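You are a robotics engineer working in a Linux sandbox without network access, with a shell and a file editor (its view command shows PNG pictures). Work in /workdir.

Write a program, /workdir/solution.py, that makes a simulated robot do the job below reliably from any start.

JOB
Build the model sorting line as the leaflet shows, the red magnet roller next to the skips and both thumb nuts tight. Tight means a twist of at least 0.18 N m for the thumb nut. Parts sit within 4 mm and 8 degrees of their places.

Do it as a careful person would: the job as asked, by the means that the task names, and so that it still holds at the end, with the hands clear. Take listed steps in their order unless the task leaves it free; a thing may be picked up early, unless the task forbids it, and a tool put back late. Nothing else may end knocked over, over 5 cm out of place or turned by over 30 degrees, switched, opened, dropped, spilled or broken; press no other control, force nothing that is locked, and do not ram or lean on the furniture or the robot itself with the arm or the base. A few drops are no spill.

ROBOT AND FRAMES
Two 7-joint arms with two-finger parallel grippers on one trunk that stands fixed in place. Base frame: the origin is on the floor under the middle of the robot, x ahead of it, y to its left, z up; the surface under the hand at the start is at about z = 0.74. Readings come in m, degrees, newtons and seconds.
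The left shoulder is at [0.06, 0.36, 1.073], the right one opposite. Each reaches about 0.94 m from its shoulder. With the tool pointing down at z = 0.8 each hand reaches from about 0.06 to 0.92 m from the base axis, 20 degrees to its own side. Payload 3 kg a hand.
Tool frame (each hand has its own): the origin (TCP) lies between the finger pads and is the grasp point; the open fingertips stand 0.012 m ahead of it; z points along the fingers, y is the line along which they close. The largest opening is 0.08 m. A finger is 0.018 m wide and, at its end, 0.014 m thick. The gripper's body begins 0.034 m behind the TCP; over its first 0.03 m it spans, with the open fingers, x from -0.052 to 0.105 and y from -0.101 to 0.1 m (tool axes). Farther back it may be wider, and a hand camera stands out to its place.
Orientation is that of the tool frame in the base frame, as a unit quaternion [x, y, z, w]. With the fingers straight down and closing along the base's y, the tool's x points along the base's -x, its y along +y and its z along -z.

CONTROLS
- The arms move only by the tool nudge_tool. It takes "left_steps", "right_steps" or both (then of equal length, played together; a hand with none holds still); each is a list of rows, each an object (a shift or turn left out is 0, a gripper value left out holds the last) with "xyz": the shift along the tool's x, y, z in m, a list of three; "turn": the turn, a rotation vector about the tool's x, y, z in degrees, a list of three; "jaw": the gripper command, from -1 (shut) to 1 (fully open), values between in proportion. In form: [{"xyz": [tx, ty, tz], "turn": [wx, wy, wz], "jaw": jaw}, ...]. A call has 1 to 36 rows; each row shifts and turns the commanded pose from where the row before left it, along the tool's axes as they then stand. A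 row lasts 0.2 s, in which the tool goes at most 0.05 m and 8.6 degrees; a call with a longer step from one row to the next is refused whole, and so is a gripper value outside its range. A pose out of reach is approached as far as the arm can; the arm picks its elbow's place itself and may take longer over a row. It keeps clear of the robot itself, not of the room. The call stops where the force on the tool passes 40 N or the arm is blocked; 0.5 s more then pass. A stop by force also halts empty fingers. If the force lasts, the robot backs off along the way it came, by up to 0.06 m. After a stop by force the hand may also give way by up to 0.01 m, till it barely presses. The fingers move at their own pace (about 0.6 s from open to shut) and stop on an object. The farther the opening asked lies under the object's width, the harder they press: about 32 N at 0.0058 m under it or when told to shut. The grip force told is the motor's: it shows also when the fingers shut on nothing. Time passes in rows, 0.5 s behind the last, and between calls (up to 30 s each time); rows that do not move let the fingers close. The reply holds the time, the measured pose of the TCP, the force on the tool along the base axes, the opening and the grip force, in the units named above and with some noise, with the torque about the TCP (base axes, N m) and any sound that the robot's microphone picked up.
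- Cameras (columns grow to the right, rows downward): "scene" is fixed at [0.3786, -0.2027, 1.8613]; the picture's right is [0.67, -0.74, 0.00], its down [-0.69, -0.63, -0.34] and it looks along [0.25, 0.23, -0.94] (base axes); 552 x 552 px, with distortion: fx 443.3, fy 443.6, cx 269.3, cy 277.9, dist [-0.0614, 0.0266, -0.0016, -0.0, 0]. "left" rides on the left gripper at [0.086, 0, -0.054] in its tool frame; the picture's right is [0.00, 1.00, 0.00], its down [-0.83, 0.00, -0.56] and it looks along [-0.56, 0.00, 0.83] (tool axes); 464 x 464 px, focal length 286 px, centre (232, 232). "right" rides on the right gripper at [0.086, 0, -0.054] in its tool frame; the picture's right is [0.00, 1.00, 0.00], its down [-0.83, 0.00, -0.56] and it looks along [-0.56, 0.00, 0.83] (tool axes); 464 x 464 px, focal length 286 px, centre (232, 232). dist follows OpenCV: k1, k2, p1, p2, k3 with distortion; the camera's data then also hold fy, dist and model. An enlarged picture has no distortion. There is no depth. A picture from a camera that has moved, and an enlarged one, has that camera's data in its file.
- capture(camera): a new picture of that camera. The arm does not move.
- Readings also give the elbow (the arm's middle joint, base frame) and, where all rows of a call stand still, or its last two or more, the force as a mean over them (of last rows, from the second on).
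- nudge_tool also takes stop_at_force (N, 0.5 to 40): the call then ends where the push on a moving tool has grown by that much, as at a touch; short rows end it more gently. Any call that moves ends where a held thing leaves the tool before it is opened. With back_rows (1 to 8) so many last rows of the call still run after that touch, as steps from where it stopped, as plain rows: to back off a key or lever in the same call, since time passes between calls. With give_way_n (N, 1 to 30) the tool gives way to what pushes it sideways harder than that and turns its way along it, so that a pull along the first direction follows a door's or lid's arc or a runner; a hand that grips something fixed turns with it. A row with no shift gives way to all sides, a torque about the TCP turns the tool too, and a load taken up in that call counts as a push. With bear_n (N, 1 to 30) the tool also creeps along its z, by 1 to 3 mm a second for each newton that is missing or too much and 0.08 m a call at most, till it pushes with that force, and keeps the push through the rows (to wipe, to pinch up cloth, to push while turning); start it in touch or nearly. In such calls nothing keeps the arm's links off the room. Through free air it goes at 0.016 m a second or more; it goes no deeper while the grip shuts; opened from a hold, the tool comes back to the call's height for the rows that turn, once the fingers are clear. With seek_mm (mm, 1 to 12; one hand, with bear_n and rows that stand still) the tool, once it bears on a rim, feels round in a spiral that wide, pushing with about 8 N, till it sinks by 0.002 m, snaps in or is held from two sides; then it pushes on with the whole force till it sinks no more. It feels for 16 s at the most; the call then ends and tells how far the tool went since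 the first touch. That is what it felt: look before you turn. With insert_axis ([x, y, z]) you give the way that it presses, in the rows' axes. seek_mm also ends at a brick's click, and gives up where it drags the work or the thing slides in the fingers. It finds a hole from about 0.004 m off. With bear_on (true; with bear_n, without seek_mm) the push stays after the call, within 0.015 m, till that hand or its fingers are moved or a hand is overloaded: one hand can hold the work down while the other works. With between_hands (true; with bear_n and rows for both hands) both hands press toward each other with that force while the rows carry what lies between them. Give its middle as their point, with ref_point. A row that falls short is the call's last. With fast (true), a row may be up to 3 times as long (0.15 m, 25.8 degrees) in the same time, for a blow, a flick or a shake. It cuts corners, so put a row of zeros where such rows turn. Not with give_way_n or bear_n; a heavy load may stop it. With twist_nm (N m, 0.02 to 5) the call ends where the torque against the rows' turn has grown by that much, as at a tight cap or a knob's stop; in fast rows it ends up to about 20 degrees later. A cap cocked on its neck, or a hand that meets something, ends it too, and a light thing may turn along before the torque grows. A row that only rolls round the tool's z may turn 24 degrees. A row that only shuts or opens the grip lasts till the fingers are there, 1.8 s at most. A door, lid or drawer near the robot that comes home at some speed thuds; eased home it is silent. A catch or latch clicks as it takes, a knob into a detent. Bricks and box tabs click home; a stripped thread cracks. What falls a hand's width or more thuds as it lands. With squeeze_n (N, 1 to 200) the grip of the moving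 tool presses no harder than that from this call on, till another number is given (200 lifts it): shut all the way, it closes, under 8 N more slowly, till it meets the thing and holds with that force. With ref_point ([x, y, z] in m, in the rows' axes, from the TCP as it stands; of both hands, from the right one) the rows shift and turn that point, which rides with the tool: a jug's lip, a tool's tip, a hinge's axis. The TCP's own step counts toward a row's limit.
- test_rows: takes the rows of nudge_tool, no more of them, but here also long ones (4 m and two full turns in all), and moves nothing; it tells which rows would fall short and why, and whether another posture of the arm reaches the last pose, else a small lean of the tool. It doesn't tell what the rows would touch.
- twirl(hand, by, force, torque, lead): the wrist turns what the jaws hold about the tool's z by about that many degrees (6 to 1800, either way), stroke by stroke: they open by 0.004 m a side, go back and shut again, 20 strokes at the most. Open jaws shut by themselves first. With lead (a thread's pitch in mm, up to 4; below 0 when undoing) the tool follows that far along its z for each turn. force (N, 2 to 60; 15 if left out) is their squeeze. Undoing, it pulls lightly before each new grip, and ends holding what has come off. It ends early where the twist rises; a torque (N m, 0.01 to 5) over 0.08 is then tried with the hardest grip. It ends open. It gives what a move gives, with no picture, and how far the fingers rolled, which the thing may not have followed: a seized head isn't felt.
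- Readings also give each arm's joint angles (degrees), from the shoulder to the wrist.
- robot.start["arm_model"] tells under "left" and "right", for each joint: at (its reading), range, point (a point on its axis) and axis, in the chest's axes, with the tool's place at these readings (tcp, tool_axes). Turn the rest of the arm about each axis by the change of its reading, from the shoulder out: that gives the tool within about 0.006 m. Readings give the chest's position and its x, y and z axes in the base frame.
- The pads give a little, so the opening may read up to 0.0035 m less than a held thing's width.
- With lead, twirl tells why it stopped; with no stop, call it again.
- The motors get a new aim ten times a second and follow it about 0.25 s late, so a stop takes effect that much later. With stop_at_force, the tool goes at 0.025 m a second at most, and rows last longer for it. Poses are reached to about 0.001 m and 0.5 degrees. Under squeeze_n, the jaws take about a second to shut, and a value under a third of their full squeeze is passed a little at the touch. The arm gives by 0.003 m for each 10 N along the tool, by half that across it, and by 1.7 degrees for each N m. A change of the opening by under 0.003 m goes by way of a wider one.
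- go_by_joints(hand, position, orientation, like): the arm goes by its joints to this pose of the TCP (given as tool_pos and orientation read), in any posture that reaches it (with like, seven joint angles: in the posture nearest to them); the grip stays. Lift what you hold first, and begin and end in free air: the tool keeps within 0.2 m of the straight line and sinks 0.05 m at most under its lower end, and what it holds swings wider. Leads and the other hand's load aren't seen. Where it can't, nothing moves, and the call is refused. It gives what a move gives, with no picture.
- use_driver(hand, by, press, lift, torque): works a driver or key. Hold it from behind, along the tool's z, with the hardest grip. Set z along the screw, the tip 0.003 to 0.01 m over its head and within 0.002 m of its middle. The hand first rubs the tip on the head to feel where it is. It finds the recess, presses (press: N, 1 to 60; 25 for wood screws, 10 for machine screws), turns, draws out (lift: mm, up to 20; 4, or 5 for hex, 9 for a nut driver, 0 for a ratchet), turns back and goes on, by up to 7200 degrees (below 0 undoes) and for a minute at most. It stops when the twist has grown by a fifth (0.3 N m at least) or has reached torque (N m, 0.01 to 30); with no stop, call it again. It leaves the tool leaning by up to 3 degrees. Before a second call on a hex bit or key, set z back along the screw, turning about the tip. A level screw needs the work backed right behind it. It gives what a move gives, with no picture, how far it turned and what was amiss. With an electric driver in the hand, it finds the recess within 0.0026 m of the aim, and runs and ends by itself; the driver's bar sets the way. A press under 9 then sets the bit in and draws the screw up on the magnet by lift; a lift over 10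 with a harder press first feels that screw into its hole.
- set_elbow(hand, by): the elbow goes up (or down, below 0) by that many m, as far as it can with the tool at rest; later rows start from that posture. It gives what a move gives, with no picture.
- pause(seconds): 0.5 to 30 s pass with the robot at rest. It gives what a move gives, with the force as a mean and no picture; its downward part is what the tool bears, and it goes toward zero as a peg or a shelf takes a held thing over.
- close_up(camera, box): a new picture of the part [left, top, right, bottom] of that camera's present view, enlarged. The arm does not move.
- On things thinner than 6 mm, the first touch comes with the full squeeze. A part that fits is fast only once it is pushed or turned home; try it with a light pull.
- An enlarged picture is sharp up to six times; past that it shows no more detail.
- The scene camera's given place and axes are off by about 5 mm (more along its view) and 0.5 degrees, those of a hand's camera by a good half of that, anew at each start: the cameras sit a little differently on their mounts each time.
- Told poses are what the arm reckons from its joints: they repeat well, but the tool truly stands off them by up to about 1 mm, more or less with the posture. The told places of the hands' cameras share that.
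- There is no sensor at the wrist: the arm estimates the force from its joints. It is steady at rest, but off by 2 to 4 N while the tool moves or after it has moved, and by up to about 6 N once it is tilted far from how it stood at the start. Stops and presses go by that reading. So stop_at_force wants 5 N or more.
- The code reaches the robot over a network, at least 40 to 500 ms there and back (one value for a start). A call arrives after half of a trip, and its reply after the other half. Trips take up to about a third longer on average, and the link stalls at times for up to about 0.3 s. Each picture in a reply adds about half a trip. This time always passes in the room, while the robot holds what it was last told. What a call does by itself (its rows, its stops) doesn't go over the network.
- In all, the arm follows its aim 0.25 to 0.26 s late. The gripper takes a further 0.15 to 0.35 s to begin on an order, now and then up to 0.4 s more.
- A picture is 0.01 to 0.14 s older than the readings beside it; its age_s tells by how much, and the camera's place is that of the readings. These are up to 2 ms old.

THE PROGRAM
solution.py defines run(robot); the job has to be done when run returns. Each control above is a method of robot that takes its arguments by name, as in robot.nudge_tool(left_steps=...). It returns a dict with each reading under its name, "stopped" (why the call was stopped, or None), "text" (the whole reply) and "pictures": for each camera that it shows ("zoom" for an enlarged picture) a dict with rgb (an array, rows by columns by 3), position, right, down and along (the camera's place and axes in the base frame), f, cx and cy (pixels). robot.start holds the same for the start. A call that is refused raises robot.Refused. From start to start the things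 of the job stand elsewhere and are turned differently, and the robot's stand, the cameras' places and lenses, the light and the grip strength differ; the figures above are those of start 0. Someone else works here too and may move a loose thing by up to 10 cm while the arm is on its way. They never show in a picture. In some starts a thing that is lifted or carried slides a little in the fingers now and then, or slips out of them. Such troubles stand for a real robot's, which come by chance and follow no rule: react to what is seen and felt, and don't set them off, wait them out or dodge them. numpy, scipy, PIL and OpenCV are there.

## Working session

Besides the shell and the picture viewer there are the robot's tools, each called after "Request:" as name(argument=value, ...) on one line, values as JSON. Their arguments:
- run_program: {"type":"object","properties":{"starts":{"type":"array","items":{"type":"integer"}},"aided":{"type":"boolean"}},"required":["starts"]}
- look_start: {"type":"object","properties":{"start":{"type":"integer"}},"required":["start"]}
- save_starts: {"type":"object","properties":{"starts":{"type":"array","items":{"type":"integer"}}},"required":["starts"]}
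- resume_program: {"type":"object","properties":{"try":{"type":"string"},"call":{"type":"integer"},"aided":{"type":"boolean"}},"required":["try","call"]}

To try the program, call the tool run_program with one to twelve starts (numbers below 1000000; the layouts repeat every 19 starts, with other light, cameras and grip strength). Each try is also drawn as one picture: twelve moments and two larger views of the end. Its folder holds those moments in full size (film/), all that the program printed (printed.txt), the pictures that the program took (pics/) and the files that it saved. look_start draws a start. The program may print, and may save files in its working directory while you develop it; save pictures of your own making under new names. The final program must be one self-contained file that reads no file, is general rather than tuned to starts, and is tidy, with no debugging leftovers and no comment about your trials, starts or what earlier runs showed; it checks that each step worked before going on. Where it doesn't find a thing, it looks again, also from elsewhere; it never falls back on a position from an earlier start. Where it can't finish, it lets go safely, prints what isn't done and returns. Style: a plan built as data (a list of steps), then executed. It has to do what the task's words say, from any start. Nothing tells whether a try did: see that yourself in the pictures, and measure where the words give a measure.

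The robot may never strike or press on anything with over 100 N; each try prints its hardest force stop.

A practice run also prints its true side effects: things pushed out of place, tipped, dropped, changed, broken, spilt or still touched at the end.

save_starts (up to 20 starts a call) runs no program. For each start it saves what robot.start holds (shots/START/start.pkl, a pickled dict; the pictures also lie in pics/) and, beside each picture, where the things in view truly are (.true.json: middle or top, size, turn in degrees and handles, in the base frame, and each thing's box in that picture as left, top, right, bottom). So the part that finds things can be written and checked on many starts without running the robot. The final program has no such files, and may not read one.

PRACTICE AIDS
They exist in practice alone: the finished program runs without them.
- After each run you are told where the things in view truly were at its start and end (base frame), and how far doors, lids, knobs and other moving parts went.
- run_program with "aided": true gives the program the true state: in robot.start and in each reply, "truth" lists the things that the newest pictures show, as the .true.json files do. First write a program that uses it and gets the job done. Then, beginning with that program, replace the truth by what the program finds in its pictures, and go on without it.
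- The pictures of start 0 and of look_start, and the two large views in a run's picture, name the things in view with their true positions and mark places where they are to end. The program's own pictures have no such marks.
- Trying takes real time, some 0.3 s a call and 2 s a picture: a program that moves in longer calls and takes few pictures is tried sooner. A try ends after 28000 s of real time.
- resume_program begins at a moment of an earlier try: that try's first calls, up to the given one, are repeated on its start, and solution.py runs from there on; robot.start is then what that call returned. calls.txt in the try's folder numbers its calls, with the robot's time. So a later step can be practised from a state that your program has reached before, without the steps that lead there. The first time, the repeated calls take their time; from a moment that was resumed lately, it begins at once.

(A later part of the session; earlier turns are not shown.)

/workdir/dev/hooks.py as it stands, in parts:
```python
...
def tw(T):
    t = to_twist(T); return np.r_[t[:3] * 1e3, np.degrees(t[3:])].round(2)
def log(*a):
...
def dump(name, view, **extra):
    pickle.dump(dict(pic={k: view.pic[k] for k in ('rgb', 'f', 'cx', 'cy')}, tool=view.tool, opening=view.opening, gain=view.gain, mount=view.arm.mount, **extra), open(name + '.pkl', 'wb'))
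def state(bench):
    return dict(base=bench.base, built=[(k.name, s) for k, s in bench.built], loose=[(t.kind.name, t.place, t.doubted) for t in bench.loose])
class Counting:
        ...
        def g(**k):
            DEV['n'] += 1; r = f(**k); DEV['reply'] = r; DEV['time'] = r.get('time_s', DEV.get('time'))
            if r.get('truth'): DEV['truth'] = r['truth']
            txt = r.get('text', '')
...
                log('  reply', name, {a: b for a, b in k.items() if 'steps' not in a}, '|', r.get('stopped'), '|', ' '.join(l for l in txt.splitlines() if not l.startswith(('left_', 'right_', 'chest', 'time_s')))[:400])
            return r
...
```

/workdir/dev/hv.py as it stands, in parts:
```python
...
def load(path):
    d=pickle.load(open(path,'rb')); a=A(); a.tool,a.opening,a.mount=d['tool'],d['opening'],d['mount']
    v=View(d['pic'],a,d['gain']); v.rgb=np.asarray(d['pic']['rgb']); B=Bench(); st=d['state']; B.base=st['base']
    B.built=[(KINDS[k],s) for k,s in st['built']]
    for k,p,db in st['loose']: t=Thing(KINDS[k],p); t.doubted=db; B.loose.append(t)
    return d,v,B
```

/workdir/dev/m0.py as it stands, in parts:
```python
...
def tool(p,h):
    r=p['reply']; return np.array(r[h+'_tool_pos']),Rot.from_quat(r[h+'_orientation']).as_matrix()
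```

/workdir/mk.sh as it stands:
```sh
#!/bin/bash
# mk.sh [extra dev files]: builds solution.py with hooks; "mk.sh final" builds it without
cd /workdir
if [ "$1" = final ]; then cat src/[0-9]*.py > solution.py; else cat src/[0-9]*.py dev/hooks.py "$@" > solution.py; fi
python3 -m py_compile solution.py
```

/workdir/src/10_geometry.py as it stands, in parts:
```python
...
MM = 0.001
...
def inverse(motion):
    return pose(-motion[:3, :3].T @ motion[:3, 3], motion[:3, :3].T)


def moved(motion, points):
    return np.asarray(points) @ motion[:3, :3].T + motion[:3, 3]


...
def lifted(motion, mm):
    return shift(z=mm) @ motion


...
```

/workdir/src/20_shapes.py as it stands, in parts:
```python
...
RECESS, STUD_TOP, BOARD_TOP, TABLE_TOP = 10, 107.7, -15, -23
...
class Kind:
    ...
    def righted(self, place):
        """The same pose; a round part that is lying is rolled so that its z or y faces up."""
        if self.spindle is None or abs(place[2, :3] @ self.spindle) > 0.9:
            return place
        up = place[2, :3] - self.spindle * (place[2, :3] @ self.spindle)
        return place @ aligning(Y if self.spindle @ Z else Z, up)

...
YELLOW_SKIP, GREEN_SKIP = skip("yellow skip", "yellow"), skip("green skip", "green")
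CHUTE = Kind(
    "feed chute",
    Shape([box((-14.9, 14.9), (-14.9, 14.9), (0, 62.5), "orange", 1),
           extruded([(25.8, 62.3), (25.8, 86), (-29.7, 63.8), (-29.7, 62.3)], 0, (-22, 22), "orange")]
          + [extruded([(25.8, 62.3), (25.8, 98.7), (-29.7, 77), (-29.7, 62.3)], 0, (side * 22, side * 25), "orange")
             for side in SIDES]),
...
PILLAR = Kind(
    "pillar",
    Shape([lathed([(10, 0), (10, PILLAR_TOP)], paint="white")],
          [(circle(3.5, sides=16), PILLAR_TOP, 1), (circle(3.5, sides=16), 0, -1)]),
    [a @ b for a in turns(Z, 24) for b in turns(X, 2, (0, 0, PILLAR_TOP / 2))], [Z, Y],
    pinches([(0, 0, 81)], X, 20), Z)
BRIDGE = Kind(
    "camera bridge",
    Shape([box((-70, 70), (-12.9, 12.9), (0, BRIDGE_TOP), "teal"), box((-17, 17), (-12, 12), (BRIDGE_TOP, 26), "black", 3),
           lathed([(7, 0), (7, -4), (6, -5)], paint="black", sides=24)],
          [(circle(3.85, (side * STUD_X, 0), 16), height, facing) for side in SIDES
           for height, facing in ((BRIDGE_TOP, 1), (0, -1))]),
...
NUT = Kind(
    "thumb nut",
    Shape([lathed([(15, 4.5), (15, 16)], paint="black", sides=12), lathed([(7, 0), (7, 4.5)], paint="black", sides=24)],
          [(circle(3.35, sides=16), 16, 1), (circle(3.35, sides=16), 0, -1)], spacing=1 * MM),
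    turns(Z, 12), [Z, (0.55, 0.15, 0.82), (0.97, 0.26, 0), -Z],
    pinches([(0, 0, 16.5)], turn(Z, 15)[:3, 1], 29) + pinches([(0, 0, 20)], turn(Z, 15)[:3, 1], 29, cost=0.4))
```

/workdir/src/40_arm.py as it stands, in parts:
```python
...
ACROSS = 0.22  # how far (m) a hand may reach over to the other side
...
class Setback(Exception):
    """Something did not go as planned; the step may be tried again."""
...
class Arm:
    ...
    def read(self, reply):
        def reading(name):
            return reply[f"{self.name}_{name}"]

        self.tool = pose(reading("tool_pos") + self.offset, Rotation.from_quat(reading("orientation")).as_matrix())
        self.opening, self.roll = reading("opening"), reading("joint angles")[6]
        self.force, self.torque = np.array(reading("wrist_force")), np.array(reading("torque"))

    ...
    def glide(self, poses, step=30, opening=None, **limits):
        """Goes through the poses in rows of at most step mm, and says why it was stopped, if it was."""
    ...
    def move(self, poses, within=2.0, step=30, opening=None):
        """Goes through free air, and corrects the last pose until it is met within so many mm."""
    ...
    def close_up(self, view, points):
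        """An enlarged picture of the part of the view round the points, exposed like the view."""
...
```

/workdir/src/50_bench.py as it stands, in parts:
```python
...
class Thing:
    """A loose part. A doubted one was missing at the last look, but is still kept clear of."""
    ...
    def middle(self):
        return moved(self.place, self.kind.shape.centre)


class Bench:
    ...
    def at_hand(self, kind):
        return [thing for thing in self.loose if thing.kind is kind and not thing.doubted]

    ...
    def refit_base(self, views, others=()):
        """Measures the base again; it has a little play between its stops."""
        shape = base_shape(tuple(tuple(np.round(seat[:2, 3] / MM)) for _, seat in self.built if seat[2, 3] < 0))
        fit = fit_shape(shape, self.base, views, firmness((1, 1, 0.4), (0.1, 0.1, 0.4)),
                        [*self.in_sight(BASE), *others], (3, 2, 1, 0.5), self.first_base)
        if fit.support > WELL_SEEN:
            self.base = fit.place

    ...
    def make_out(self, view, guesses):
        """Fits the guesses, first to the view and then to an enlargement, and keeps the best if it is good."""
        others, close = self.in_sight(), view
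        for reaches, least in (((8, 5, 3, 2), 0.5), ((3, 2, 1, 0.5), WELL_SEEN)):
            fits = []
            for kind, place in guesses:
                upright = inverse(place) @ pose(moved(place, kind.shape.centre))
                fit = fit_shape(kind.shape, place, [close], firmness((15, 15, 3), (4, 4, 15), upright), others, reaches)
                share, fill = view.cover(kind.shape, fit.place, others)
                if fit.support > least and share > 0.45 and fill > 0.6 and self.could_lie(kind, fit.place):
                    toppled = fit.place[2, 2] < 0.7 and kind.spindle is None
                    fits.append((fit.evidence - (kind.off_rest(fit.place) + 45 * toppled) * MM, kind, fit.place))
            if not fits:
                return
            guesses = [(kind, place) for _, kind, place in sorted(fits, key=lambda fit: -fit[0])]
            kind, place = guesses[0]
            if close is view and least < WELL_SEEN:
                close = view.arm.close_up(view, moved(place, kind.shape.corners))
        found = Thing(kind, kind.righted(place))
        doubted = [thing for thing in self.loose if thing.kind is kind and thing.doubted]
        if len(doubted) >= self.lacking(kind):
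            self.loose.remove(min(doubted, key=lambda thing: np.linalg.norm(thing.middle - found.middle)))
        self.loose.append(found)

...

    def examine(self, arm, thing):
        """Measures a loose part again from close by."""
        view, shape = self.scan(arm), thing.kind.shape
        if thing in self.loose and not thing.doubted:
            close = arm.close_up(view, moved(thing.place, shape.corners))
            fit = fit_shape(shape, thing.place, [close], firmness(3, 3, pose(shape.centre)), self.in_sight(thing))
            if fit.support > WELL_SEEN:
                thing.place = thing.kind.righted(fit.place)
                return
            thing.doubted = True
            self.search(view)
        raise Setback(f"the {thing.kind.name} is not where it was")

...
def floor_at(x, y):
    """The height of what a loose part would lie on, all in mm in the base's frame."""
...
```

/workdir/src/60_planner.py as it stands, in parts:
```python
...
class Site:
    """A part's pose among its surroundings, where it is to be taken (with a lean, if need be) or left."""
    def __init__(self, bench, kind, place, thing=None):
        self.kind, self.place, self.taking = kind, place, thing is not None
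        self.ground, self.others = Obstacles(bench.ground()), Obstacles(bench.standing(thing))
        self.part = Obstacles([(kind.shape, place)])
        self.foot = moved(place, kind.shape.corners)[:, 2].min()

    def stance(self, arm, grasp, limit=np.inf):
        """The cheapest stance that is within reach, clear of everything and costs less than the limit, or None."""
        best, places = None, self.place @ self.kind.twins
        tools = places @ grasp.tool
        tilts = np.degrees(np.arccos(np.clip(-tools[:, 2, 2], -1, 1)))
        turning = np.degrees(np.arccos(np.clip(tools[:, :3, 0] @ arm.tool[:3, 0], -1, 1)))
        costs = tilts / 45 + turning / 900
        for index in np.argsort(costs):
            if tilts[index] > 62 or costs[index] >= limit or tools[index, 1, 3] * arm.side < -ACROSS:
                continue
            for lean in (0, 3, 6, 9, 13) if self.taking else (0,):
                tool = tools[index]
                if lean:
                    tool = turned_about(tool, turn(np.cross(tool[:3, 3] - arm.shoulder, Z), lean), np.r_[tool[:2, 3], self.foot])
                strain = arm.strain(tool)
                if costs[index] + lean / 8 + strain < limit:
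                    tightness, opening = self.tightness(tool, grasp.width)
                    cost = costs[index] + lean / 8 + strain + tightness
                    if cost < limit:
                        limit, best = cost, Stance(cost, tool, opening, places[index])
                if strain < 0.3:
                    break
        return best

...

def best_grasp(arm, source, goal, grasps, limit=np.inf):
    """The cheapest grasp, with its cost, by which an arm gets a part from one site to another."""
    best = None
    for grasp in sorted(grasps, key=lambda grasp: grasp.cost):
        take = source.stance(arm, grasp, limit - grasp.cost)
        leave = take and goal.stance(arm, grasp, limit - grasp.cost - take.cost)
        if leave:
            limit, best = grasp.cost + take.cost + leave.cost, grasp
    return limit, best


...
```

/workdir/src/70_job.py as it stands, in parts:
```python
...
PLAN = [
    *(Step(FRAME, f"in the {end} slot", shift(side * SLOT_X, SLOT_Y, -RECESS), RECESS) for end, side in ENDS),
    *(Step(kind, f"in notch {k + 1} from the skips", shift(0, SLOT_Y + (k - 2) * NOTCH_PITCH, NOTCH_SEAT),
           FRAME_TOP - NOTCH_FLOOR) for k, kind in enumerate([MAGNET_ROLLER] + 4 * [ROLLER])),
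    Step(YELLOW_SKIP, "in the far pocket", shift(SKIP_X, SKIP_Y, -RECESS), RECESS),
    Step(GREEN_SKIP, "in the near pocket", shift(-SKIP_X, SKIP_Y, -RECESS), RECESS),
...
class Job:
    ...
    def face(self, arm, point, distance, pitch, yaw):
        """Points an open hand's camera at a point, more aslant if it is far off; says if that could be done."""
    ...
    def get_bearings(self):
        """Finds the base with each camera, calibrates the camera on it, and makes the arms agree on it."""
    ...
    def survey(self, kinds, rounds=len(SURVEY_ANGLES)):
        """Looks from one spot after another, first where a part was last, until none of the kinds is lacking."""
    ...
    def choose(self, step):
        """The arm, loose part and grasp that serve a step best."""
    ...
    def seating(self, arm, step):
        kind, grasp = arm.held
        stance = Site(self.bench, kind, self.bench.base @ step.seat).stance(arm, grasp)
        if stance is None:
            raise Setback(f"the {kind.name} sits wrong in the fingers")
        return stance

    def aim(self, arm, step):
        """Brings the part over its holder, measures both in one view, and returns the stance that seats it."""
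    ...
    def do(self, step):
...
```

```bash
cd /workdir && cat src/70_job.py dev/hooks.py dev/hv.py dev/dv.py dev/r_x.py
```

```text
# ---------------------------------------------------------------------------
# The job
# ---------------------------------------------------------------------------

class Step(NamedTuple):
    kind: Kind
    where: str
    seat: np.ndarray  # the part's final pose in the base's frame
    depth: float  # how far (mm) it goes down from where it meets its holder


NOTCH_SEAT = NOTCH_FLOOR - RECESS + 2.8
NUT_SEAT = PILLAR_TOP + BRIDGE_TOP
ENDS = (("far", 1), ("near", -1))
PLAN = [
    *(Step(FRAME, f"in the {end} slot", shift(side * SLOT_X, SLOT_Y, -RECESS), RECESS) for end, side in ENDS),
    *(Step(kind, f"in notch {k + 1} from the skips", shift(0, SLOT_Y + (k - 2) * NOTCH_PITCH, NOTCH_SEAT),
           FRAME_TOP - NOTCH_FLOOR) for k, kind in enumerate([MAGNET_ROLLER] + 4 * [ROLLER])),
    Step(YELLOW_SKIP, "in the far pocket", shift(SKIP_X, SKIP_Y, -RECESS), RECESS),
    Step(GREEN_SKIP, "in the near pocket", shift(-SKIP_X, SKIP_Y, -RECESS), RECESS),
    Step(CHUTE, "in the square pocket", shift(0, CHUTE_Y, -RECESS), RECESS),
    *(Step(PILLAR, f"over the {end} stud", shift(side * STUD_X, STUD_Y, 0), STUD_TOP) for end, side in ENDS),
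    Step(BRIDGE, "on the pillars", shift(0, STUD_Y, PILLAR_TOP), STUD_TOP - PILLAR_TOP),
    *(Step(NUT, f"tight on the {end} stud", shift(side * STUD_X, STUD_Y, NUT_SEAT), STUD_TOP - NUT_SEAT)
      for end, side in ENDS),
]

FIRST_LOOKS = [(0.63, 0.0), (0.55, 0.0), (0.63, 0.15), (0.63, -0.15), (0.5, 0.25), (0.5, -0.25)]
SURVEY_SPOTS = [(70, 290), (40, -270), (150, -340), (140, -90), (-100, -300), (20, -450), (140, 130), (-130, 0),
                (-100, 300), (20, 480), (0, 0), (230, -300), (-250, -200), (-250, 200)]
SURVEY_ANGLES = [(12, 0), (8, 70), (8, -70), (-12, 0)]
TRIES = 3


class Job:
    def __init__(self, robot):
        self.arms = [Arm(robot, "right"), Arm(robot, "left")]
        self.bench, self.level = Bench(), 0.748

    # -- getting about --------------------------------------------------------

    def travel(self, arm, goal, opening=None, within=4):
        for other in self.arms:
            if other is not arm:
                self.park(other)
        arm.move(free_way(self.bench, arm, goal, max(arm.opening, opening or 0)), within, opening=opening)

    def park(self, arm):
        rest = pose((0.42, arm.side * 0.53, self.level + 0.26)) @ DOWN
        if gap(arm.tool, rest)[0] > 0.03:
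            arm.move(free_way(self.bench, arm, rest, arm.opening), within=10, step=35)

    def face(self, arm, point, distance, pitch, yaw):
        """Points an open hand's camera at a point, more aslant if it is far off; says if that could be done."""
        for slant in (0, 12, 24, 36):
            tool = viewpoint(point, distance, pitch - slant, yaw)
            crowded = self.bench.base is not None and Obstacles(self.bench.standing()).clearance(
                [(HAND, tool), *fingers(tool, WIDEST)], 25 * MM) < 25 * MM
            if arm.strain(tool) < 1 and not crowded:
                self.travel(arm, tool, WIDEST, within=10)
                return True
        return False

    # -- finding things -------------------------------------------------------

    def get_bearings(self):
        """Finds the base with each camera, calibrates the camera on it, and makes the arms agree on it."""
        for arm in self.arms:
            base = self.sight_base(arm)
            if self.bench.base is None:
                self.bench.base = self.bench.first_base = base
                self.level = moved(base, Z * BOARD_TOP * MM)[2]
            else:
                arm.offset = self.bench.base[:3, 3] - base[:3, 3]
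                arm.call("pause", seconds=0.5)

    def sight_base(self, arm):
        for spot in ([] if self.bench.base is None else [self.bench.base[:2, 3]]) + FIRST_LOOKS:
            for _ in range(2):
                if not self.face(arm, (*spot, self.level), 0.31, 8, 0):
                    break
                arm.mount, view = NOMINAL_MOUNT, arm.look()
                rough = self.bench.find_base(view, self.level)
                if rough is None:
                    break
                if np.linalg.norm(rough[:2, 3] - spot) < 0.075:
                    fit = arm.calibrate(view, rough)
                    if fit.support > 0.83:
                        return fit.place
                spot = rough[:2, 3]
        raise Setback("the base was not found")

    def survey(self, kinds, rounds=len(SURVEY_ANGLES)):
        """Looks from one spot after another, first where a part was last, until none of the kinds is lacking."""
        bench = self.bench
        for pitch, yaw in SURVEY_ANGLES[:rounds]:
            last = [thing.middle for thing in bench.loose if thing.doubted and thing.kind in kinds]
            for point in last + [moved(bench.base, np.array([x, y, 0]) * MM) for x, y in SURVEY_SPOTS]:
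                if not any(bench.lacking(kind) for kind in kinds):
                    return
                arm = self.arms[int(point[1] > bench.base[1, 3] + 0.05)]
                if self.face(arm, np.r_[point[:2], self.level + 0.015], 0.3, pitch, yaw):
                    bench.scan(arm)

    # -- taking ---------------------------------------------------------------

    def choose(self, step):
        """The arm, loose part and grasp that serve a step best."""
        bench, limit, best = self.bench, np.inf, None
        goal = Site(bench, step.kind, bench.base @ step.seat)
        for thing in bench.at_hand(step.kind):
            source = Site(bench, thing.kind, thing.place, thing)
            for arm in self.arms:
                limit, grasp = best_grasp(arm, source, goal, step.kind.grasps, limit)
                best = (arm, thing, grasp) if grasp else best
        if best is None:
            raise Setback(f"no {step.kind.name} can be taken")
        return best

    def take(self, arm, thing, grasp):
        bench, kind = self.bench, thing.kind
        for looks in range(4):
            stance = Site(bench, kind, thing.place, thing).stance(arm, grasp)
            if stance is None:
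                raise Setback(f"there is no room to take the {kind.name}")
            back, high = way_out(stance.tool)
            distance, angle = gap(arm.tool, high)
            if looks and distance < 12 * MM and angle < 12:
                break
            self.travel(arm, high, stance.opening, within=4)
            bench.examine(arm, thing)
        arm.move([high, back], within=3, opening=stance.opening)
        arm.move([stance.tool @ shift(z=-17)], within=1.2)
        if arm.glide([stance.tool], step=4, stop_at_force=9):
            arm.glide([back, high])
            raise Setback(f"the fingers met something on their way to the {kind.name}")
        arm.set_jaws(0)
        if not -4.5 * MM < arm.opening - grasp.width < 2.5 * MM or arm.opening < MM:
            arm.set_jaws(stance.opening)
            arm.glide([back, high])
            raise Setback(f"the fingers did not close on the {kind.name}")
        bench.loose.remove(thing)
        arm.held = Held(kind, grasp)
        arm.glide([lifted(arm.tool, mm) for mm in (3, 7, 12, 20, 35, 50)])
        arm.measure_held(arm.look(), bench.in_sight())

    # -- setting in -----------------------------------------------------------

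    def seating(self, arm, step):
        kind, grasp = arm.held
        stance = Site(self.bench, kind, self.bench.base @ step.seat).stance(arm, grasp)
        if stance is None:
            raise Setback(f"the {kind.name} sits wrong in the fingers")
        return stance

    def aim(self, arm, step):
        """Brings the part over its holder, measures both in one view, and returns the stance that seats it."""
        bench = self.bench
        self.travel(arm, lifted(self.seating(arm, step).tool, step.depth + 22))
        view = arm.look()
        arm.measure_held(view, bench.in_sight())
        holder = moved(bench.base @ lifted(step.seat, step.depth), step.kind.shape.corners * (1, 1, 0))
        bench.refit_base([view, arm.close_up(view, holder)], arm.load())
        return self.seating(arm, step)

    def lower(self, arm, step, stance):
        """Lowers the part into its holder, feeling for the way in where it is blocked."""
        def above_seat():
            (_, place), = arm.load()
            return (place[2, 3] - self.bench.base[2, 3] - step.seat[2, 3]) / MM

        def target(height):
            """The seating pose at a height, shifted so that the part's foot is right in spite of the wrist's lag."""
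            lag = (arm.tool[:3, :3] - stance.tool[:3, :3]) @ moved(inverse(stance.tool), stance.place[:3, 3])
            return pose(-lag * (1, 1, 0) / 2) @ lifted(stance.tool, height)

        arm.move([lifted(stance.tool, step.depth + 9)], step=10)
        arm.move([target(step.depth + 3)], within=1, step=3)
        for height, pace in ((step.depth - 7, 2), (6, 5), (-1.5, 2)):
            if above_seat() < height + 1 or (height > 0 and step.depth < 15):
                continue
            blocked = arm.glide([target(height)], step=pace, stop_at_force=8)
            for search in ({}, {"seek_mm": 3}):
                if blocked and above_seat() > max(height, 0) + 2.2:
                    arm.press(8, **search)
            if above_seat() > max(height, 0) + 2.2:
                arm.glide([lifted(arm.tool, step.depth + 12 - above_seat())], step=5)
                raise Setback(f"the {step.kind.name} does not go in")

    def set_in(self, arm, step):
        stance = self.aim(arm, step)
        self.lower(arm, step, stance)
        (_, place), = arm.load()
        arm.let_go(stance.opening)
        back, high = way_out(arm.tool)
        arm.glide([back], step=8)
        arm.move([high], within=5)
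        self.confirm(arm, step, place)

    def confirm(self, arm, step, place):
        """Checks by eye that the part stays in its seat with the hand clear."""
        bench, kind = self.bench, step.kind
        seat = bench.base @ step.seat
        fit = bench.sight(arm.look(), kind, [kind.nearest_twin(place, seat), place, lifted(place, 4)])
        bench.loose.append(Thing(kind, fit.place))
        bench.loose[-1].doubted = fit.support < 0.5
        if not self.adopt(step):
            raise Setback(f"the {kind.name} is not seen {step.where}")

    def adopt(self, step):
        """Counts a loose part that sits in the step's seat as built."""
        bench = self.bench
        for thing in bench.at_hand(step.kind):
            distance, angle = step.kind.off_seat(thing.place, bench.base @ step.seat)
            if distance < 3 * MM and angle < 4:
                bench.loose.remove(thing)
                bench.built.append((step.kind, step.seat))
                return True
        return False

    def do(self, step):
        for _ in range(TRIES):
            try:
                arm = next((arm for arm in self.arms if arm.held), None)
                if arm is None:
                    if not self.bench.at_hand(step.kind):
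                        self.survey([step.kind])
                    if self.adopt(step):
                        return
                    arm, thing, grasp = self.choose(step)
                    self.take(arm, thing, grasp)
                return self.set_in(arm, step)
            except Setback as setback:
                print(setback)
        raise Setback("gave up")


def run(robot):
    job = Job(robot)
    job.get_bearings()
    job.survey(KIT, rounds=1)
    for step in PLAN[:13]:
        job.do(step)

# ======== development hooks (not part of the final program) ========
import pickle, time, traceback, os
np.set_printoptions(precision=2, suppress=True, linewidth=200)
DEV = dict(n=0, t0=time.time(), truth=None, save=True)
def tw(T):
    t = to_twist(T); return np.r_[t[:3] * 1e3, np.degrees(t[3:])].round(2)
def log(*a):
    with open('log.txt', 'a') as f: print(f'[{DEV["n"]}]', *a, file=f)
def wrap(obj, name):
    def deco(f):
        old = getattr(obj, name)
        setattr(obj, name, lambda *a, **k: f(old, *a, **k))
    return deco
@wrap(View, '__init__')
def _(old, s, picture, arm, gain):
    old(s, picture, arm, gain); s.rgb = np.asarray(picture['rgb']); s.pic = picture; s.opening = arm.opening; s.gain = gain
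def overlay(view, items, others=()):
    im = view.rgb[:, :, ::-1].copy()
    for shape, place in items:
        e = Edges(shape, place, view, [o for o in others if o[1] is not place])
        if not len(e.points): continue
        e.search(place, 0.7 * MM); m = e.misses(place)
        for (u, v), t, mm, ps in zip(view.project(moved(place, e.points))[0], e.trust, m, e.pixel_size):
            c = (0, 255, 0) if t > 0.3 and abs(mm) < ps + 0.25 * MM else ((0, 0, 255) if t <= 0.3 else (255, 0, 255))
            cv2.circle(im, (int(round(u * 4)), int(round(v * 4))), 4, c, -1, shift=2)
    return im[::-1, ::-1].copy()
def snap(tag, view, items, others=()):
    os.makedirs('dbg', exist_ok=True); DEV['k'] = DEV.get('k', 0) + 1
    name = f'dbg/{DEV["k"]:03d}_{DEV["n"]}_{tag}'
    cv2.imwrite(name + '.jpg', overlay(view, items, others), [cv2.IMWRITE_JPEG_QUALITY, 88])
    return name
def dump(name, view, **extra):
    pickle.dump(dict(pic={k: view.pic[k] for k in ('rgb', 'f', 'cx', 'cy')}, tool=view.tool, opening=view.opening, gain=view.gain, mount=view.arm.mount, **extra), open(name + '.pkl', 'wb'))
def state(bench):
    return dict(base=bench.base, built=[(k.name, s) for k, s in bench.built], loose=[(t.kind.name, t.place, t.doubted) for t in bench.loose])
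class Counting:
    def __init__(s, robot): s._r = robot; s.start = robot.start; s.Refused = robot.Refused
    def __getattr__(s, name):
        f = getattr(s._r, name)
        def g(**k):
            DEV['n'] += 1; r = f(**k); DEV['reply'] = r; DEV['time'] = r.get('time_s', DEV.get('time'))
            if r.get('truth'): DEV['truth'] = r['truth']
            txt = r.get('text', '')
            if name in ('twirl',) or 'sound' in txt.lower() or 'heard' in txt.lower():
                log('  reply', name, {a: b for a, b in k.items() if 'steps' not in a}, '|', r.get('stopped'), '|', ' '.join(l for l in txt.splitlines() if not l.startswith(('left_', 'right_', 'chest', 'time_s')))[:400])
            return r
        return g
LAST = {}
_fit = fit_shape
def fit_shape(shape, place, views, firm, others=(), *a, **k):
    f = _fit(shape, place, views, firm, others, *a, **k); LAST.update(fit=f, views=views, shape=shape, others=others, start=place); return f
@wrap(Arm, 'calibrate')
def _(old, s, view, base):
    b = old(s, view, base); log(s.name, 'mount', tw(inverse(NOMINAL_MOUNT) @ s.mount), 'base', tw(b.place), round(b.support, 2)); snap('calib', view, [(BASE, b.place)]); return b
@wrap(Bench, 'scan')
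def _(old, s, arm):
    before = {id(t): t.doubted for t in s.loose}; st = state(s); t0 = time.process_time(); n0 = DEV['n']
    v = old(s, arm)
    ch = [('+' if id(t) not in before else '?') + f'{t.kind.name} {moved(inverse(s.base), t.middle) * 1e3} tilt {angle_between(t.place[:3, 2], Z):.0f}' for t in s.loose if before.get(id(t)) != t.doubted]
    if ch or DEV['n'] - n0 > 1:
        log('scan', arm.name, f'{time.process_time() - t0:.1f}s {DEV["n"] - n0} pics', '; '.join(ch))
        dump(snap('scan', v, [(t.kind.shape, t.place) for t in s.loose], s.in_sight()), v, state=st)
    return v
@wrap(Bench, 'make_out')
def _(old, s, view, guesses):
    before = list(s.loose); n0 = DEV['n']; st = state(s); others = s.in_sight(); old(s, view, guesses)
    new = [t for t in s.loose if t not in before]
    if DEV['n'] > n0:
        v = LAST['views'][0]
        dump(snap('found' if new else 'reject', v, [(t.kind.shape, t.place) for t in new] or [(LAST['shape'], LAST['fit'].place)], others), v, state=st, guesses=[(k.name, p) for k, p in guesses])
@wrap(Bench, 'examine')
def _(old, s, arm, thing):
    p = thing.place; LAST.clear()
    try: old(s, arm, thing)
    finally:
        if LAST:
            log('examine', thing.kind.name, 'change', tw(inverse(p) @ thing.place), 'support', round(LAST['fit'].support, 2))
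            dump(snap('examine', LAST['views'][0], [(LAST['shape'], LAST['fit'].place)], LAST['others']), LAST['views'][0], state=state(s), place=p, kind=thing.kind.name)
@wrap(Arm, 'measure_held')
def _(old, s, view, others):
    g = s.held.grasp.tool; kind = s.held.kind
    try: old(s, view, others)
    finally:
        v = LAST['views'][0]; (shape, place), = s.load()
        f = _fit(shape, place, [v], firmness(.001, .001), others, (0.5,))
        log('held', kind.name, 'change(tool)', tw(inverse(s.held.grasp.tool) @ g), 'support', round(f.support, 2), 'opening', s.opening)
        dump(snap('held', v, [(shape, place)], others), v, grasp=g, kind=kind.name, state=state(DEV['job'].bench))
@wrap(Bench, 'refit_base')
def _(old, s, views, others=()):
    b = s.base
    try: old(s, views, others)
    finally:
        log('base', tw(inverse(s.first_base) @ LAST['fit'].place), 'support', round(LAST['fit'].support, 2))
        for v in {id(v): v for v in views}.values(): dump(snap('base', v, [(LAST['shape'], LAST['fit'].place)], LAST['others']), v, state=state(s), first=s.first_base, before=b, held=v.arm.held and (v.arm.held.kind.name, v.arm.held.grasp.tool))
@wrap(Bench, 'sight')
def _(old, s, view, kind, starts):
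    f = old(s, view, kind, starts); v = LAST['views'][0]
    log('sight', kind.name, 'off', (moved(f.place, kind.shape.centre) - moved(starts[0], kind.shape.centre)) * 1e3, round(kind.off_seat(f.place, starts[0])[1], 1), 'support', round(f.support, 2))
    dump(snap('sight', v, [(kind.shape, f.place)], s.in_sight()), v, state=state(s), starts=starts, kind=kind.name)
    return f
@wrap(Arm, 'press')
def _(old, s, force, **k):
    t = s.tool; r = old(s, force, **k); log('  press', k, (s.tool[:3, 3] - t[:3, 3]) * 1e3, s.force, (r or '')[30:70]); return r
@wrap(Arm, 'glide')
def _(old, s, poses, step=30, opening=None, **limits):
    f0 = s.force; r = old(s, poses, step, opening, **limits)
    if limits or DEV.get('verbose'): log('  glide off', (s.tool[:3, 3] - poses[-1][:3, 3]) * 1e3, tw(s.tool @ inverse(poses[-1]))[3:], 'dF', s.force - f0, (r or '')[:17])
    return r
@wrap(Arm, 'move')
def _(old, s, poses, within=2.0, *a, **k):
    n0 = DEV['n']; old(s, poses, within, *a, **k)
    if within <= 1: log('  move', DEV['n'] - n0, 'calls off', (s.tool[:3, 3] - poses[-1][:3, 3]) * 1e3, tw(s.tool @ inverse(poses[-1]))[3:])
@wrap(Job, '__init__')
def _(old, s, robot):
    DEV['job'] = s; old(s, Counting(robot))
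@wrap(Job, 'take')
def _(old, s, arm, thing, grasp):
    log('TAKE', arm.name, thing.kind.name, moved(inverse(s.bench.base), thing.middle) * 1e3, 'grasp', grasp.tool[:3, 3] * 1e3, 'x', grasp.tool[:3, 0], 'z', grasp.tool[:3, 2], f'cpu {time.process_time():.0f} real {time.time() - DEV["t0"]:.0f} sim {DEV["time"]}')
    return old(s, arm, thing, grasp)
_sb = Setback.__init__
def _init(s, *a): log('SETBACK', *a); Exception.__init__(s, *a)
Setback.__init__ = _init
_run = run
def run(robot):
    try: (globals().get('dev_run') or _run)(robot)
    except Exception: log(traceback.format_exc()[-900:])
    log('END', f'cpu {time.process_time():.0f} real {time.time() - DEV["t0"]:.0f}')
from dv import *
KINDS={k.name:k for k in KIT}
class A: pass
def load(path):
    d=pickle.load(open(path,'rb')); a=A(); a.tool,a.opening,a.mount=d['tool'],d['opening'],d['mount']
    v=View(d['pic'],a,d['gain']); v.rgb=np.asarray(d['pic']['rgb']); B=Bench(); st=d['state']; B.base=st['base']
    B.built=[(KINDS[k],s) for k,s in st['built']]
    for k,p,db in st['loose']: t=Thing(KINDS[k],p); t.doubted=db; B.loose.append(t)
    return d,v,B
"""offline helpers"""
import glob,pickle,sys,os
import numpy as np,cv2
np.set_printoptions(precision=3,suppress=True,linewidth=200)
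_src=''.join(open(f).read() for f in sorted(glob.glob('/workdir/src/[0-9]*.py')))
open('/workdir/work/sol_mod.py','w').write(_src)
sys.path.insert(0,'/workdir/work')
from sol_mod import *
import sol_mod as S
_a=np.radians(34.22)
NOM=pose((0.086,0,-0.0537),np.array([[0,1,0],[-np.cos(_a),0,-np.sin(_a)],[-np.sin(_a),0,np.cos(_a)]]).T)
class FakeArm:
    def __init__(s): s.mount=NOM.copy(); s.tool=np.eye(4); s.opening=0.08
def told(p): return pose(p['position'],np.array([unit(p['right']),unit(p['down']),unit(p['along'])]).T)
def loadview(path,arm,h='right'):
    p=pickle.load(open(path+'.pkl','rb')); r=p.get('reply',{})
    if h+'_tool_pos' in r:
        arm.tool=pose(r[h+'_tool_pos'],Rotation.from_quat(r[h+'_orientation']).as_matrix()); arm.opening=r[h+'_opening']
    else: arm.tool=told(p)@inverse(NOM)
    return mkview(p,arm)
def mkview(p,arm,gain=1):
    v=View(p,arm,gain); v.rgb=np.asarray(p['rgb']); v.opening=arm.opening; return v
def overlay(view,items,scale=1,reach=0.7,others=()):
    im=cv2.resize(view.rgb[:,:,::-1],None,fx=scale,fy=scale,interpolation=cv2.INTER_CUBIC)
    for shape,place in items:
        e=Edges(shape,place,view,others)
        if not len(e.points): continue
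        e.search(place,reach*MM); m=e.misses(place)
        px=view.project(moved(place,e.points))[0]
        for (u,v),t,mm,ps in zip(px,e.trust,m,e.pixel_size):
            c=(0,255,0) if t>0.3 and abs(mm)<ps+0.25*MM else ((0,0,255) if t<=0.3 else (255,0,255))
            cv2.circle(im,(int(round(((u+.5)*scale-.5)*4)),int(round(((v+.5)*scale-.5)*4))),4,c,-1,shift=2)
    return im[::-1,::-1].copy()
def montage(ims,cols,out='/workdir/work/a.png'):
    ims=list(ims)
    while len(ims)%cols: ims.append(np.zeros_like(ims[0]))
    cv2.imwrite(out,np.vstack([np.hstack(ims[i:i+cols]) for i in range(0,len(ims),cols)]))
def tw(T):
    t=to_twist(T); return np.r_[t[:3]*1e3,np.degrees(t[3:])].round(2)
def dev_run(robot):
    job = Job(robot); R, Lf = job.arms
    Lf.held = Held(FRAME, [x for x in FRAME.grasps if np.allclose(x.tool[:3,3],(0,.018,.048)) and x.tool[1,0]<-.99][0])
    Lf.mount = NOMINAL_MOUNT @ from_twist(np.r_[np.array([0.65,1.71,-1.75])*MM, np.radians([0.18,0.02,0.04])])
    home = Lf.tool
    def held():
        Lf.measure_held(Lf.look(), [])
    job.bench.base = pose((.6,-.017,.7635)); held()
    for off, yaw in (((0, -1.5), 0), ((1.2, 0), 0), ((-1, 1.5), 0), ((0.5, 0.5), 0.6), ((2, 2), -0.4)):
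        Lf.move([lifted(home, 3), turned_about(shift(*off, -1) @ home, turn(Z, yaw))], within=0.4)
        t0 = DEV['reply']['time_s']
        r = Lf.call('nudge_tool', left_steps=[{}, {}, {}], bear_n=8, seek_mm=4)
        log(off, yaw, 'end', (Lf.tool[:3, 3] - home[:3, 3]) * 1e3, Lf.force, r['time_s'] - t0)
        Lf.glide([lifted(Lf.tool, 16)], step=4); held()
```

```bash
cd /workdir && ls runs/015_start3 runs/015_start3/dbg | head -80; sed -n '125,140p' runs/015_start3/calls.txt | cut -c1-400; echo; grep -n "" runs/015_start3/log.txt | sed -n '30,90p' | cut -c1-220
```

```text
runs/015_start3:
calls.txt
dbg
film
film.png
log.txt
pics
printed.txt
solution.py

runs/015_start3/dbg:
001_7_calib.jpg
002_14_calib.jpg
003_18_found.jpg
003_18_found.pkl
004_19_found.jpg
004_19_found.pkl
005_20_found.jpg
005_20_found.pkl
006_21_reject.jpg
006_21_reject.pkl
007_22_found.jpg
007_22_found.pkl
008_23_found.jpg
008_23_found.pkl
009_24_found.jpg
009_24_found.pkl
010_25_found.jpg
010_25_found.pkl
011_25_scan.jpg
011_25_scan.pkl
012_29_found.jpg
012_29_found.pkl
013_30_found.jpg
013_30_found.pkl
014_31_found.jpg
014_31_found.pkl
015_32_found.jpg
015_32_found.pkl
016_33_found.jpg
016_33_found.pkl
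017_34_found.jpg
017_34_found.pkl
018_35_found.jpg
018_35_found.pkl
019_35_scan.jpg
019_35_scan.pkl
020_38_found.jpg
020_38_found.pkl
021_38_scan.jpg
021_38_scan.pkl
022_41_examine.jpg
022_41_examine.pkl
023_47_held.jpg
023_47_held.pkl
024_49_held.jpg
024_49_held.pkl
025_49_base.jpg
025_49_base.pkl
026_56_sight.jpg
026_56_sight.pkl
027_58_examine.jpg
027_58_examine.pkl
028_64_held.jpg
028_64_held.pkl
029_66_held.jpg
029_66_held.pkl
030_66_base.jpg
030_66_base.pkl
031_75_sight.jpg
031_75_sight.pkl
032_78_examine.jpg
032_78_examine.pkl
033_85_held.jpg
033_85_held.pkl
034_88_held.jpg
034_88_held.pkl
035_89_base.jpg
035_89_base.pkl
036_89_base.jpg
125 220.3 s nudge_tool
126 221.6 s nudge_tool
127 223.6 s nudge_tool
128 223.8 s capture
129 224.2 s close_up
130 228.9 s nudge_tool
131 229.1 s capture
132 229.6 s close_up
133 230.2 s close_up
134 234.2 s nudge_tool
135 238.7 s nudge_tool
136 238.9 s capture
137 239.4 s close_up
138 241.9 s close_up
139 243.5 s nudge_tool
140 245.0 s nudge_tool

30:[88] held red magnet roller change(tool) [ 0.08  0.01 -0.02  0.08  0.13 -0.16] support 0.74 opening 0.0187
31:[89] base [-0.84  0.99  0.31 -0.04  0.11  0.08] support 0.88
32:[91]   move 1 calls off [ 0.23 -0.29  0.38] [ 0.21 -0.13 -0.14]
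33:[92]   glide off [ 0.94 -0.05  1.88] [-0.13  0.33 -0.14] dF [1.7 1.2 2.3] 
34:[97] sight red magnet roller off [ 1.01 -0.23 -0.19] 0.6 support 0.98
35:[97] TAKE left black roller [ 26.13 370.78  -1.87] grasp [6.  0.  3.5] x [-1.  0.  0.] z [ 0.  0. -1.] cpu 31 real 250 sim 160.7
36:[100] examine black roller change [-0.63 -0.2  -0.08  0.   -0.12 -0.13] support 0.97
37:[103]   glide off [-0.03 -0.15  0.61] [-0.    0.27 -0.2 ] dF [ 1.8 -0.1  2. ] 
38:[107] held black roller change(tool) [-0.52  0.06  0.1  -0.02 -0.58 -0.2 ] support 0.94 opening 0.0186
39:[110] held black roller change(tool) [ 0.24 -0.02 -0.2   0.04  0.21 -0.06] support 0.73 opening 0.0186
40:[111] base [-0.65  0.8   0.01 -0.01 -0.04 -0.09] support 0.88
41:[113]   move 1 calls off [ 0.   -0.14 -0.39] [ 0.22  0.12 -0.1 ]
42:[114]   glide off [0.1  0.16 2.31] [-0.35  0.13  0.01] dF [-1.3 -0.1  5.6] 
43:[119] sight black roller off [ 0.2  -0.63  0.62] 0.6 support 0.64
44:[119] TAKE left black roller [ 25.07 290.75  -1.61] grasp [-6.   0.   3.5] x [-1.  0.  0.] z [ 0.  0. -1.] cpu 43 real 301 sim 202.6
45:[122] examine black roller change [-0.2   0.14  0.02  0.    0.45 -0.16] support 0.98
46:[125]   glide off [-0.68 -0.22  0.09] [ 0.34 -0.18 -0.1 ] dF [0.2 0.5 0.1] 
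47:[129] held black roller change(tool) [-0.85  0.08  0.14 -0.04  0.2  -0.17] support 0.91 opening 0.0186
48:[132] held black roller change(tool) [-0.02  0.03 -0.02 -0.03  0.06  0.09] support 0.82 opening 0.0186
49:[133] base [ 0.8  -0.33 -0.55  0.12 -0.02 -0.19] support 0.7
50:[134] SETBACK the left arm was stopped: stopped in row 15 (left hand): the arm was blocked (hand on something outside); the commanded pose is now the measured one
51:[137] held black roller change(tool) [ 0.04 -0.03  0.29 -0.01 -0.54 -0.  ] support 0.49 opening 0.0186
52:[138] base [ 0.01 -0.05  0.08 -0.01  0.02  0.29] support 0.11
53:[142]   move 3 calls off [ 0.38 -0.42  2.76] [-0.21 -0.74  0.04]
54:[143]   glide off [ 1.01 -0.34 16.46] [-0.09 -0.16 -0.07] dF [ -0.1   0.1 -17.7] stopped in row 4 
55:[144]   press {} [ 0.9 -0.3 -0.4] [-3.   2.4  8.9] 
56:[145]   press {'seek_mm': 3} [-1.5  1.4  0.6] [-2.1  0.4  2.9] it sank and bears again, or is held from
57:[146] SETBACK the black roller does not go in
58:[149] held black roller change(tool) [ 0.04  0.02 -1.13 -0.02  8.85 -0.05] support 0.59 opening 0.0189
59:[150] base [ 1.35  0.4  -0.03  0.    0.    0.11] support 0.1
60:[154]   move 3 calls off [ 0.29 -0.76  1.97] [-0.14  0.28 -0.03]
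61:[155]   glide off [ 0.98 -1.05 17.67] [-0.14  0.17 -0.03] dF [  2.4  -0.8 -17.3] stopped in row 3 
62:[156]   press {} [ 0.3 -0.3  0.1] [-2.1  1.1  7.3] 
63:[157]   press {'seek_mm': 3} [-0.7 -2.3 -1.3] [0.  5.9 6.2] 
64:[158] SETBACK the black roller does not go in
65:[158] SETBACK gave up
66:[158] Traceback (most recent call last):
67:  File "solution.py", line 1577, in run
68:    try: (globals().get('dev_run') or _run)(robot)
69:         ~~~~~~~~~~~~~~~~~~~~~~~~~~~~~~~~~~^^^^^^^
70:  File "solution.py", line 1451, in run
71:    job.do(step)
72:    ~~~~~~^^^^^^
73:  File "solution.py", line 1443, in do
74:    raise Setback("gave up")
75:<run_path>.Setback: gave up
76:
77:[158] END cpu 50 real 464
```

```bash
cd /workdir && ls runs/015_start3/dbg | tail -32 | tr '\n' ' '; cat > dev/t_a.py <<'EOF'
from hv import *
import glob
for f in sorted(glob.glob('/workdir/runs/015_start3/dbg/*_13[2-8]_*.pkl')):
    d,v,B=load(f)
    print(f.split('/')[-1], tw(inverse(B.base)@d['tool']), d['tool'][:3,0])
EOF
cd dev && python3 t_a.py
```

```text
039_107_held.jpg 039_107_held.pkl 040_110_held.jpg 040_110_held.pkl 041_111_base.jpg 041_111_base.pkl 042_111_base.jpg 042_111_base.pkl 043_119_sight.jpg 043_119_sight.pkl 044_122_examine.jpg 044_122_examine.pkl 045_129_held.jpg 045_129_held.pkl 046_132_held.jpg 046_132_held.pkl 047_133_base.jpg 047_133_base.pkl 048_133_base.jpg 048_133_base.pkl 049_137_held.jpg 049_137_held.pkl 050_138_base.jpg 050_138_base.pkl 051_138_base.jpg 051_138_base.pkl 052_149_held.jpg 052_149_held.pkl 053_150_base.jpg 053_150_base.pkl 054_150_base.jpg 054_150_base.pkl 046_132_held.pkl [ -7.88   7.26  74.63   0.56 179.69  -0.35] [-1.     0.01  -0.006]
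047_133_base.pkl [ -9.38   8.53  75.16   0.41 179.67  -0.54] [-1.     0.01  -0.006]
048_133_base.pkl [ -9.38   8.53  75.16   0.41 179.67  -0.54] [-1.     0.01  -0.006]
049_137_held.pkl [   5.63    6.11   72.86 -179.88    1.31    1.11] [ 1.    -0.02  -0.012]
050_138_base.pkl [   5.63    6.11   72.86 -179.88    1.31    1.11] [ 1.    -0.02  -0.012]
051_138_base.pkl [   5.63    6.11   72.86 -179.88    1.31    1.11] [ 1.    -0.02  -0.012]
```

```bash
cd /workdir && nproc && free -g | head -2 && python3 - <<'EOF'
import re
def sub(path, old, new):
    s=open(path).read(); assert s.count(old)==1, (path, old, s.count(old)); open(path,'w').write(s.replace(old,new))
P='src/60_planner.py'
sub(P,'''    def stance(self, arm, grasp, limit=np.inf):
        """The cheapest stance that is within reach, clear of everything and costs less than the limit, or None."""''','''    def stance(self, arm, grasp, limit=np.inf, swing=180):
        """The cheapest stance that is within reach, clear of everything and costs less than the limit, or None.

        Swing is how far (degrees) the hand may turn from how it now stands.
        """''')
sub(P,'''            if tilts[index] > 62 or costs[index] >= limit or tools[index, 1, 3] * arm.side < -ACROSS:
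                continue
''','''            if costs[index] >= limit:
                break
            if tilts[index] > 62 or turning[index] > swing or tools[index, 1, 3] * arm.side < -ACROSS:
                continue
''')
sub(P,'''def best_grasp(arm, source, goal, grasps, limit=np.inf):
    """The cheapest grasp, with its cost, by which an arm gets a part from one site to another."""
    best = None
    for grasp in sorted(grasps, key=lambda grasp: grasp.cost):
        take = source.stance(arm, grasp, limit - grasp.cost)
        leave = take and goal.stance(arm, grasp, limit - grasp.cost - take.cost)
        if leave:
            limit, best = grasp.cost + take.cost + leave.cost, grasp
    return limit, best
''','''def best_move(arms, sources, goal):
    """The arm, source and grasp by which a part gets from one of the sources to the goal most easily, or None."""
    limit, best = np.inf, None
    for grasp, arm in itertools.product(sorted(goal.kind.grasps, key=lambda grasp: grasp.cost), arms):
        reached = [source for source in sources if source.place[1, 3] * arm.side > -ACROSS - source.kind.shape.radius]
        leave = reached and goal.stance(arm, grasp, limit - grasp.cost)
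        for source in reached if leave else ():
            take = source.stance(arm, grasp, limit - grasp.cost - leave.cost)
            if take:
                limit, best = grasp.cost + take.cost + leave.cost - 0.05, (arm, source, grasp)
    return best
''')
sub(P,'''        self.kind, self.place, self.taking = kind, place, thing is not None
''','''        self.kind, self.place, self.thing, self.taking = kind, place, thing, thing is not None
''')
B='src/50_bench.py'
sub(B,'''        found = Thing(kind, kind.righted(place))
''','''        found = Thing(kind, self.grounded(kind, place))
''')
sub(B,'''                thing.place = thing.kind.righted(fit.place)
''','''                thing.place = self.grounded(thing.kind, fit.place)
''')
sub(B,'''    def examine(self, arm, thing):''','''    def grounded(self, kind, place):
        """A measured pose, raised if it lies partly under the table or the board."""
        corners = moved(inverse(self.base) @ place, kind.shape.corners) / MM
        floor = min(floor_at(x, y) for x, y, _ in corners)
        return lifted(kind.righted(place), max(0.0, min(floor, BOARD_TOP) - corners[:, 2].min()))

    def examine(self, arm, thing):''')
J='src/70_job.py'
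sub(J,'''        bench, limit, best = self.bench, np.inf, None
        goal = Site(bench, step.kind, bench.base @ step.seat)
        for thing in bench.at_hand(step.kind):
            source = Site(bench, thing.kind, thing.place, thing)
            for arm in self.arms:
                limit, grasp = best_grasp(arm, source, goal, step.kind.grasps, limit)
                best = (arm, thing, grasp) if grasp else best
        if best is None:
            raise Setback(f"no {step.kind.name} can be taken")
        return best
''','''        bench = self.bench
        sources = [Site(bench, thing.kind, thing.place, thing) for thing in bench.at_hand(step.kind)]
        best = best_move(self.arms, sources, Site(bench, step.kind, bench.base @ step.seat))
        if best is None:
            for source in sources:
                self.look_closer(source.thing)
            raise Setback(f"no {step.kind.name} can be taken")
        arm, source, grasp = best
        return arm, source.thing, grasp
''')
sub(J,'''    # -- taking ---------------------------------------------------------------
''','''    def look_closer(self, thing):
        arm = self.arms[int(thing.middle[1] > self.bench.base[1, 3] + 0.05)]
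        if any(self.face(arm, thing.middle, distance, 0, 0) for distance in (0.2, 0.26)):
            self.bench.examine(arm, thing)

    # -- taking ---------------------------------------------------------------
''')
sub(J,'''    def seating(self, arm, step):
        kind, grasp = arm.held
        stance = Site(self.bench, kind, self.bench.base @ step.seat).stance(arm, grasp)
''','''    def seating(self, arm, step, swing=180):
        kind, grasp = arm.held
        stance = Site(self.bench, kind, self.bench.base @ step.seat).stance(arm, grasp, swing=swing)
''')
sub(J,'''        bench.refit_base([view, arm.close_up(view, holder)], arm.load())
        return self.seating(arm, step)
''','''        bench.refit_base([view, arm.close_up(view, holder)], arm.load())
        return self.seating(arm, step, swing=20)
''')
EOF
cat > dev/t_plan.py <<'EOF'
from hv import *
import glob,time
class R:
    def __init__(s,n): s.start=pickle.load(open(f'/workdir/shots/{n}/start.pkl','rb'))
f=sorted(glob.glob('/workdir/runs/015_start3/dbg/*_75_sight.pkl'))[0]
d,v,B=load(f)
job=Job(R(3)); job.bench=B; B.built=[(s.kind,s.seat) for s in PLAN[:2]]
for st in PLAN[2:]:
    t=time.time(); arm,thing,g=job.choose(st)
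    take=Site(B,st.kind,thing.place,thing).stance(arm,g); leave=Site(B,st.kind,B.base@st.seat).stance(arm,g)
    print(st.kind.name,arm.name,g.tool[:3,3]*1e3,g.tool[:3,2],round(g.width*1e3),'take',round(take.cost,2),round(take.opening*1e3),take.tool[:3,0],'leave',round(leave.cost,2),round(leave.opening*1e3),leave.tool[:3,0],f'{time.time()-t:.1f}s')
    B.loose.remove(thing); B.built.append((st.kind,st.seat))
EOF
cd dev && export OMP_NUM_THREADS=1 OPENBLAS_NUM_THREADS=1 && python3 t_plan.py
```

```text
2
               total        used        free      shared  buff/cache   available
Mem:               3           0           3           0           0           3
red magnet roller left [0.  0.  3.5] [ 0.  0. -1.] 20 take 0.55 27 [-1.     0.001 -0.001] leave 0.04 32 [-1.     0.001 -0.   ] 0.2s
black roller left [0.  0.  3.5] [ 0.  0. -1.] 20 take 0.02 40 [-1.    -0.002  0.009] leave 1.35 23 [-1.     0.001 -0.   ] 3.8s
black roller left [6.  0.  3.5] [ 0.  0. -1.] 20 take 0.58 25 [-1.     0.002  0.005] leave 1.73 23 [-1.     0.001 -0.   ] 3.5s
black roller left [0.  0.  3.5] [ 0.  0. -1.] 20 take 0.54 27 [-1.    -0.    -0.001] leave 1.76 23 [-1.     0.001 -0.   ] 2.2s
black roller left [0.  0.  3.5] [ 0.  0. -1.] 20 take 0.01 40 [-1.    -0.001 -0.003] leave 1.34 23 [-1.     0.001 -0.   ] 2.0s
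yellow skip right [ 0.   20.65 37.  ] [ 0.  0. -1.] 3 take 0.11 23 [-0.765  0.644  0.005] leave 0.03 15 [-1.     0.001 -0.   ] 0.3s
green skip right [25.6  0.  37. ] [ 0.  0. -1.] 3 take 0.04 23 [-0.908 -0.418 -0.007] leave 0.17 15 [-0.001 -1.    -0.001] 0.3s
feed chute right [ 0.  2. 79.] [ 0.  0. -1.] 50 take 0.19 70 [-0.142 -0.99  -0.001] leave 0.15 62 [-0.001 -1.    -0.001] 0.0s
pillar right [ 0.  0. 81.] [ 0.  0. -1.] 20 take 0.02 40 [-0.99  -0.143  0.005] leave 0.4 32 [-0.867 -0.499 -0.001] 0.3s
pillar right [ 0.  0. 81.] [ 0.  0. -1.] 20 take 0.02 40 [-0.993 -0.115 -0.007] leave 0.41 32 [-0.867 -0.499 -0.001] 0.3s
camera bridge right [ 0.  0. 22.] [ 0.  0. -1.] 24 take 0.28 44 [-0.498 -0.864 -0.068] leave 0.04 36 [-1.     0.001 -0.   ] 0.1s
thumb nut right [ 0.   0.  16.5] [ 0.  0. -1.] 29 take 0.03 49 [-0.966 -0.259 -0.006] leave 0.04 41 [-0.966 -0.258 -0.   ] 0.1s
thumb nut right [ 0.   0.  16.5] [ 0.  0. -1.] 29 take 0.16 49 [-0.262 -0.965 -0.005] leave 0.05 41 [-0.966 -0.258 -0.   ] 0.1s
```

```bash
cd /workdir && python3 - <<'EOF'
import pickle
s=pickle.load(open('shots/3/start.pkl','rb'))
print(s['arm_model']['right']['range'], s['arm_model']['right']['at'])
EOF
cat > dev/r_x.py <<'EOF'
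def dev_run(robot):
    job = Job(robot)
    job.get_bearings()
    job.survey([YELLOW_SKIP, GREEN_SKIP, CHUTE, PILLAR, BRIDGE, NUT], rounds=1)
    for step in PLAN[7:13]:
        job.do(step)
    step = PLAN[13]
    arm, thing, grasp = job.choose(step)
    job.take(arm, thing, grasp)
    stance = job.aim(arm, step)
    arm.move([lifted(stance.tool, step.depth + 9)], step=10)
    arm.move([lifted(stance.tool, step.depth + 3)], within=1, step=3)
    log('NUT hover', arm.name, arm.roll, tw(stance.tool))
    arm.glide([lifted(stance.tool, step.depth - 6)], step=1.5, stop_at_force=5)
    log('NUT contact', (arm.tool[2, 3] - stance.tool[2, 3]) * 1e3, arm.force)
    pickle.dump(dict(stance=stance.tool, state=state(job.bench), mount=arm.mount, offset=arm.offset), open('nut.pkl', 'wb'))
EOF
./mk.sh dev/r_x.py
```

```text
[[-164.0, 164.0], [-99.0, 99.0], [-164.0, 164.0], [6.0, 174.0], [-164.0, 164.0], [-33.0, 179.0], [-209.0, 119.0]] [32.24, -14.6, 9.12, 132.15, 2.61, 62.3, 39.88]
```

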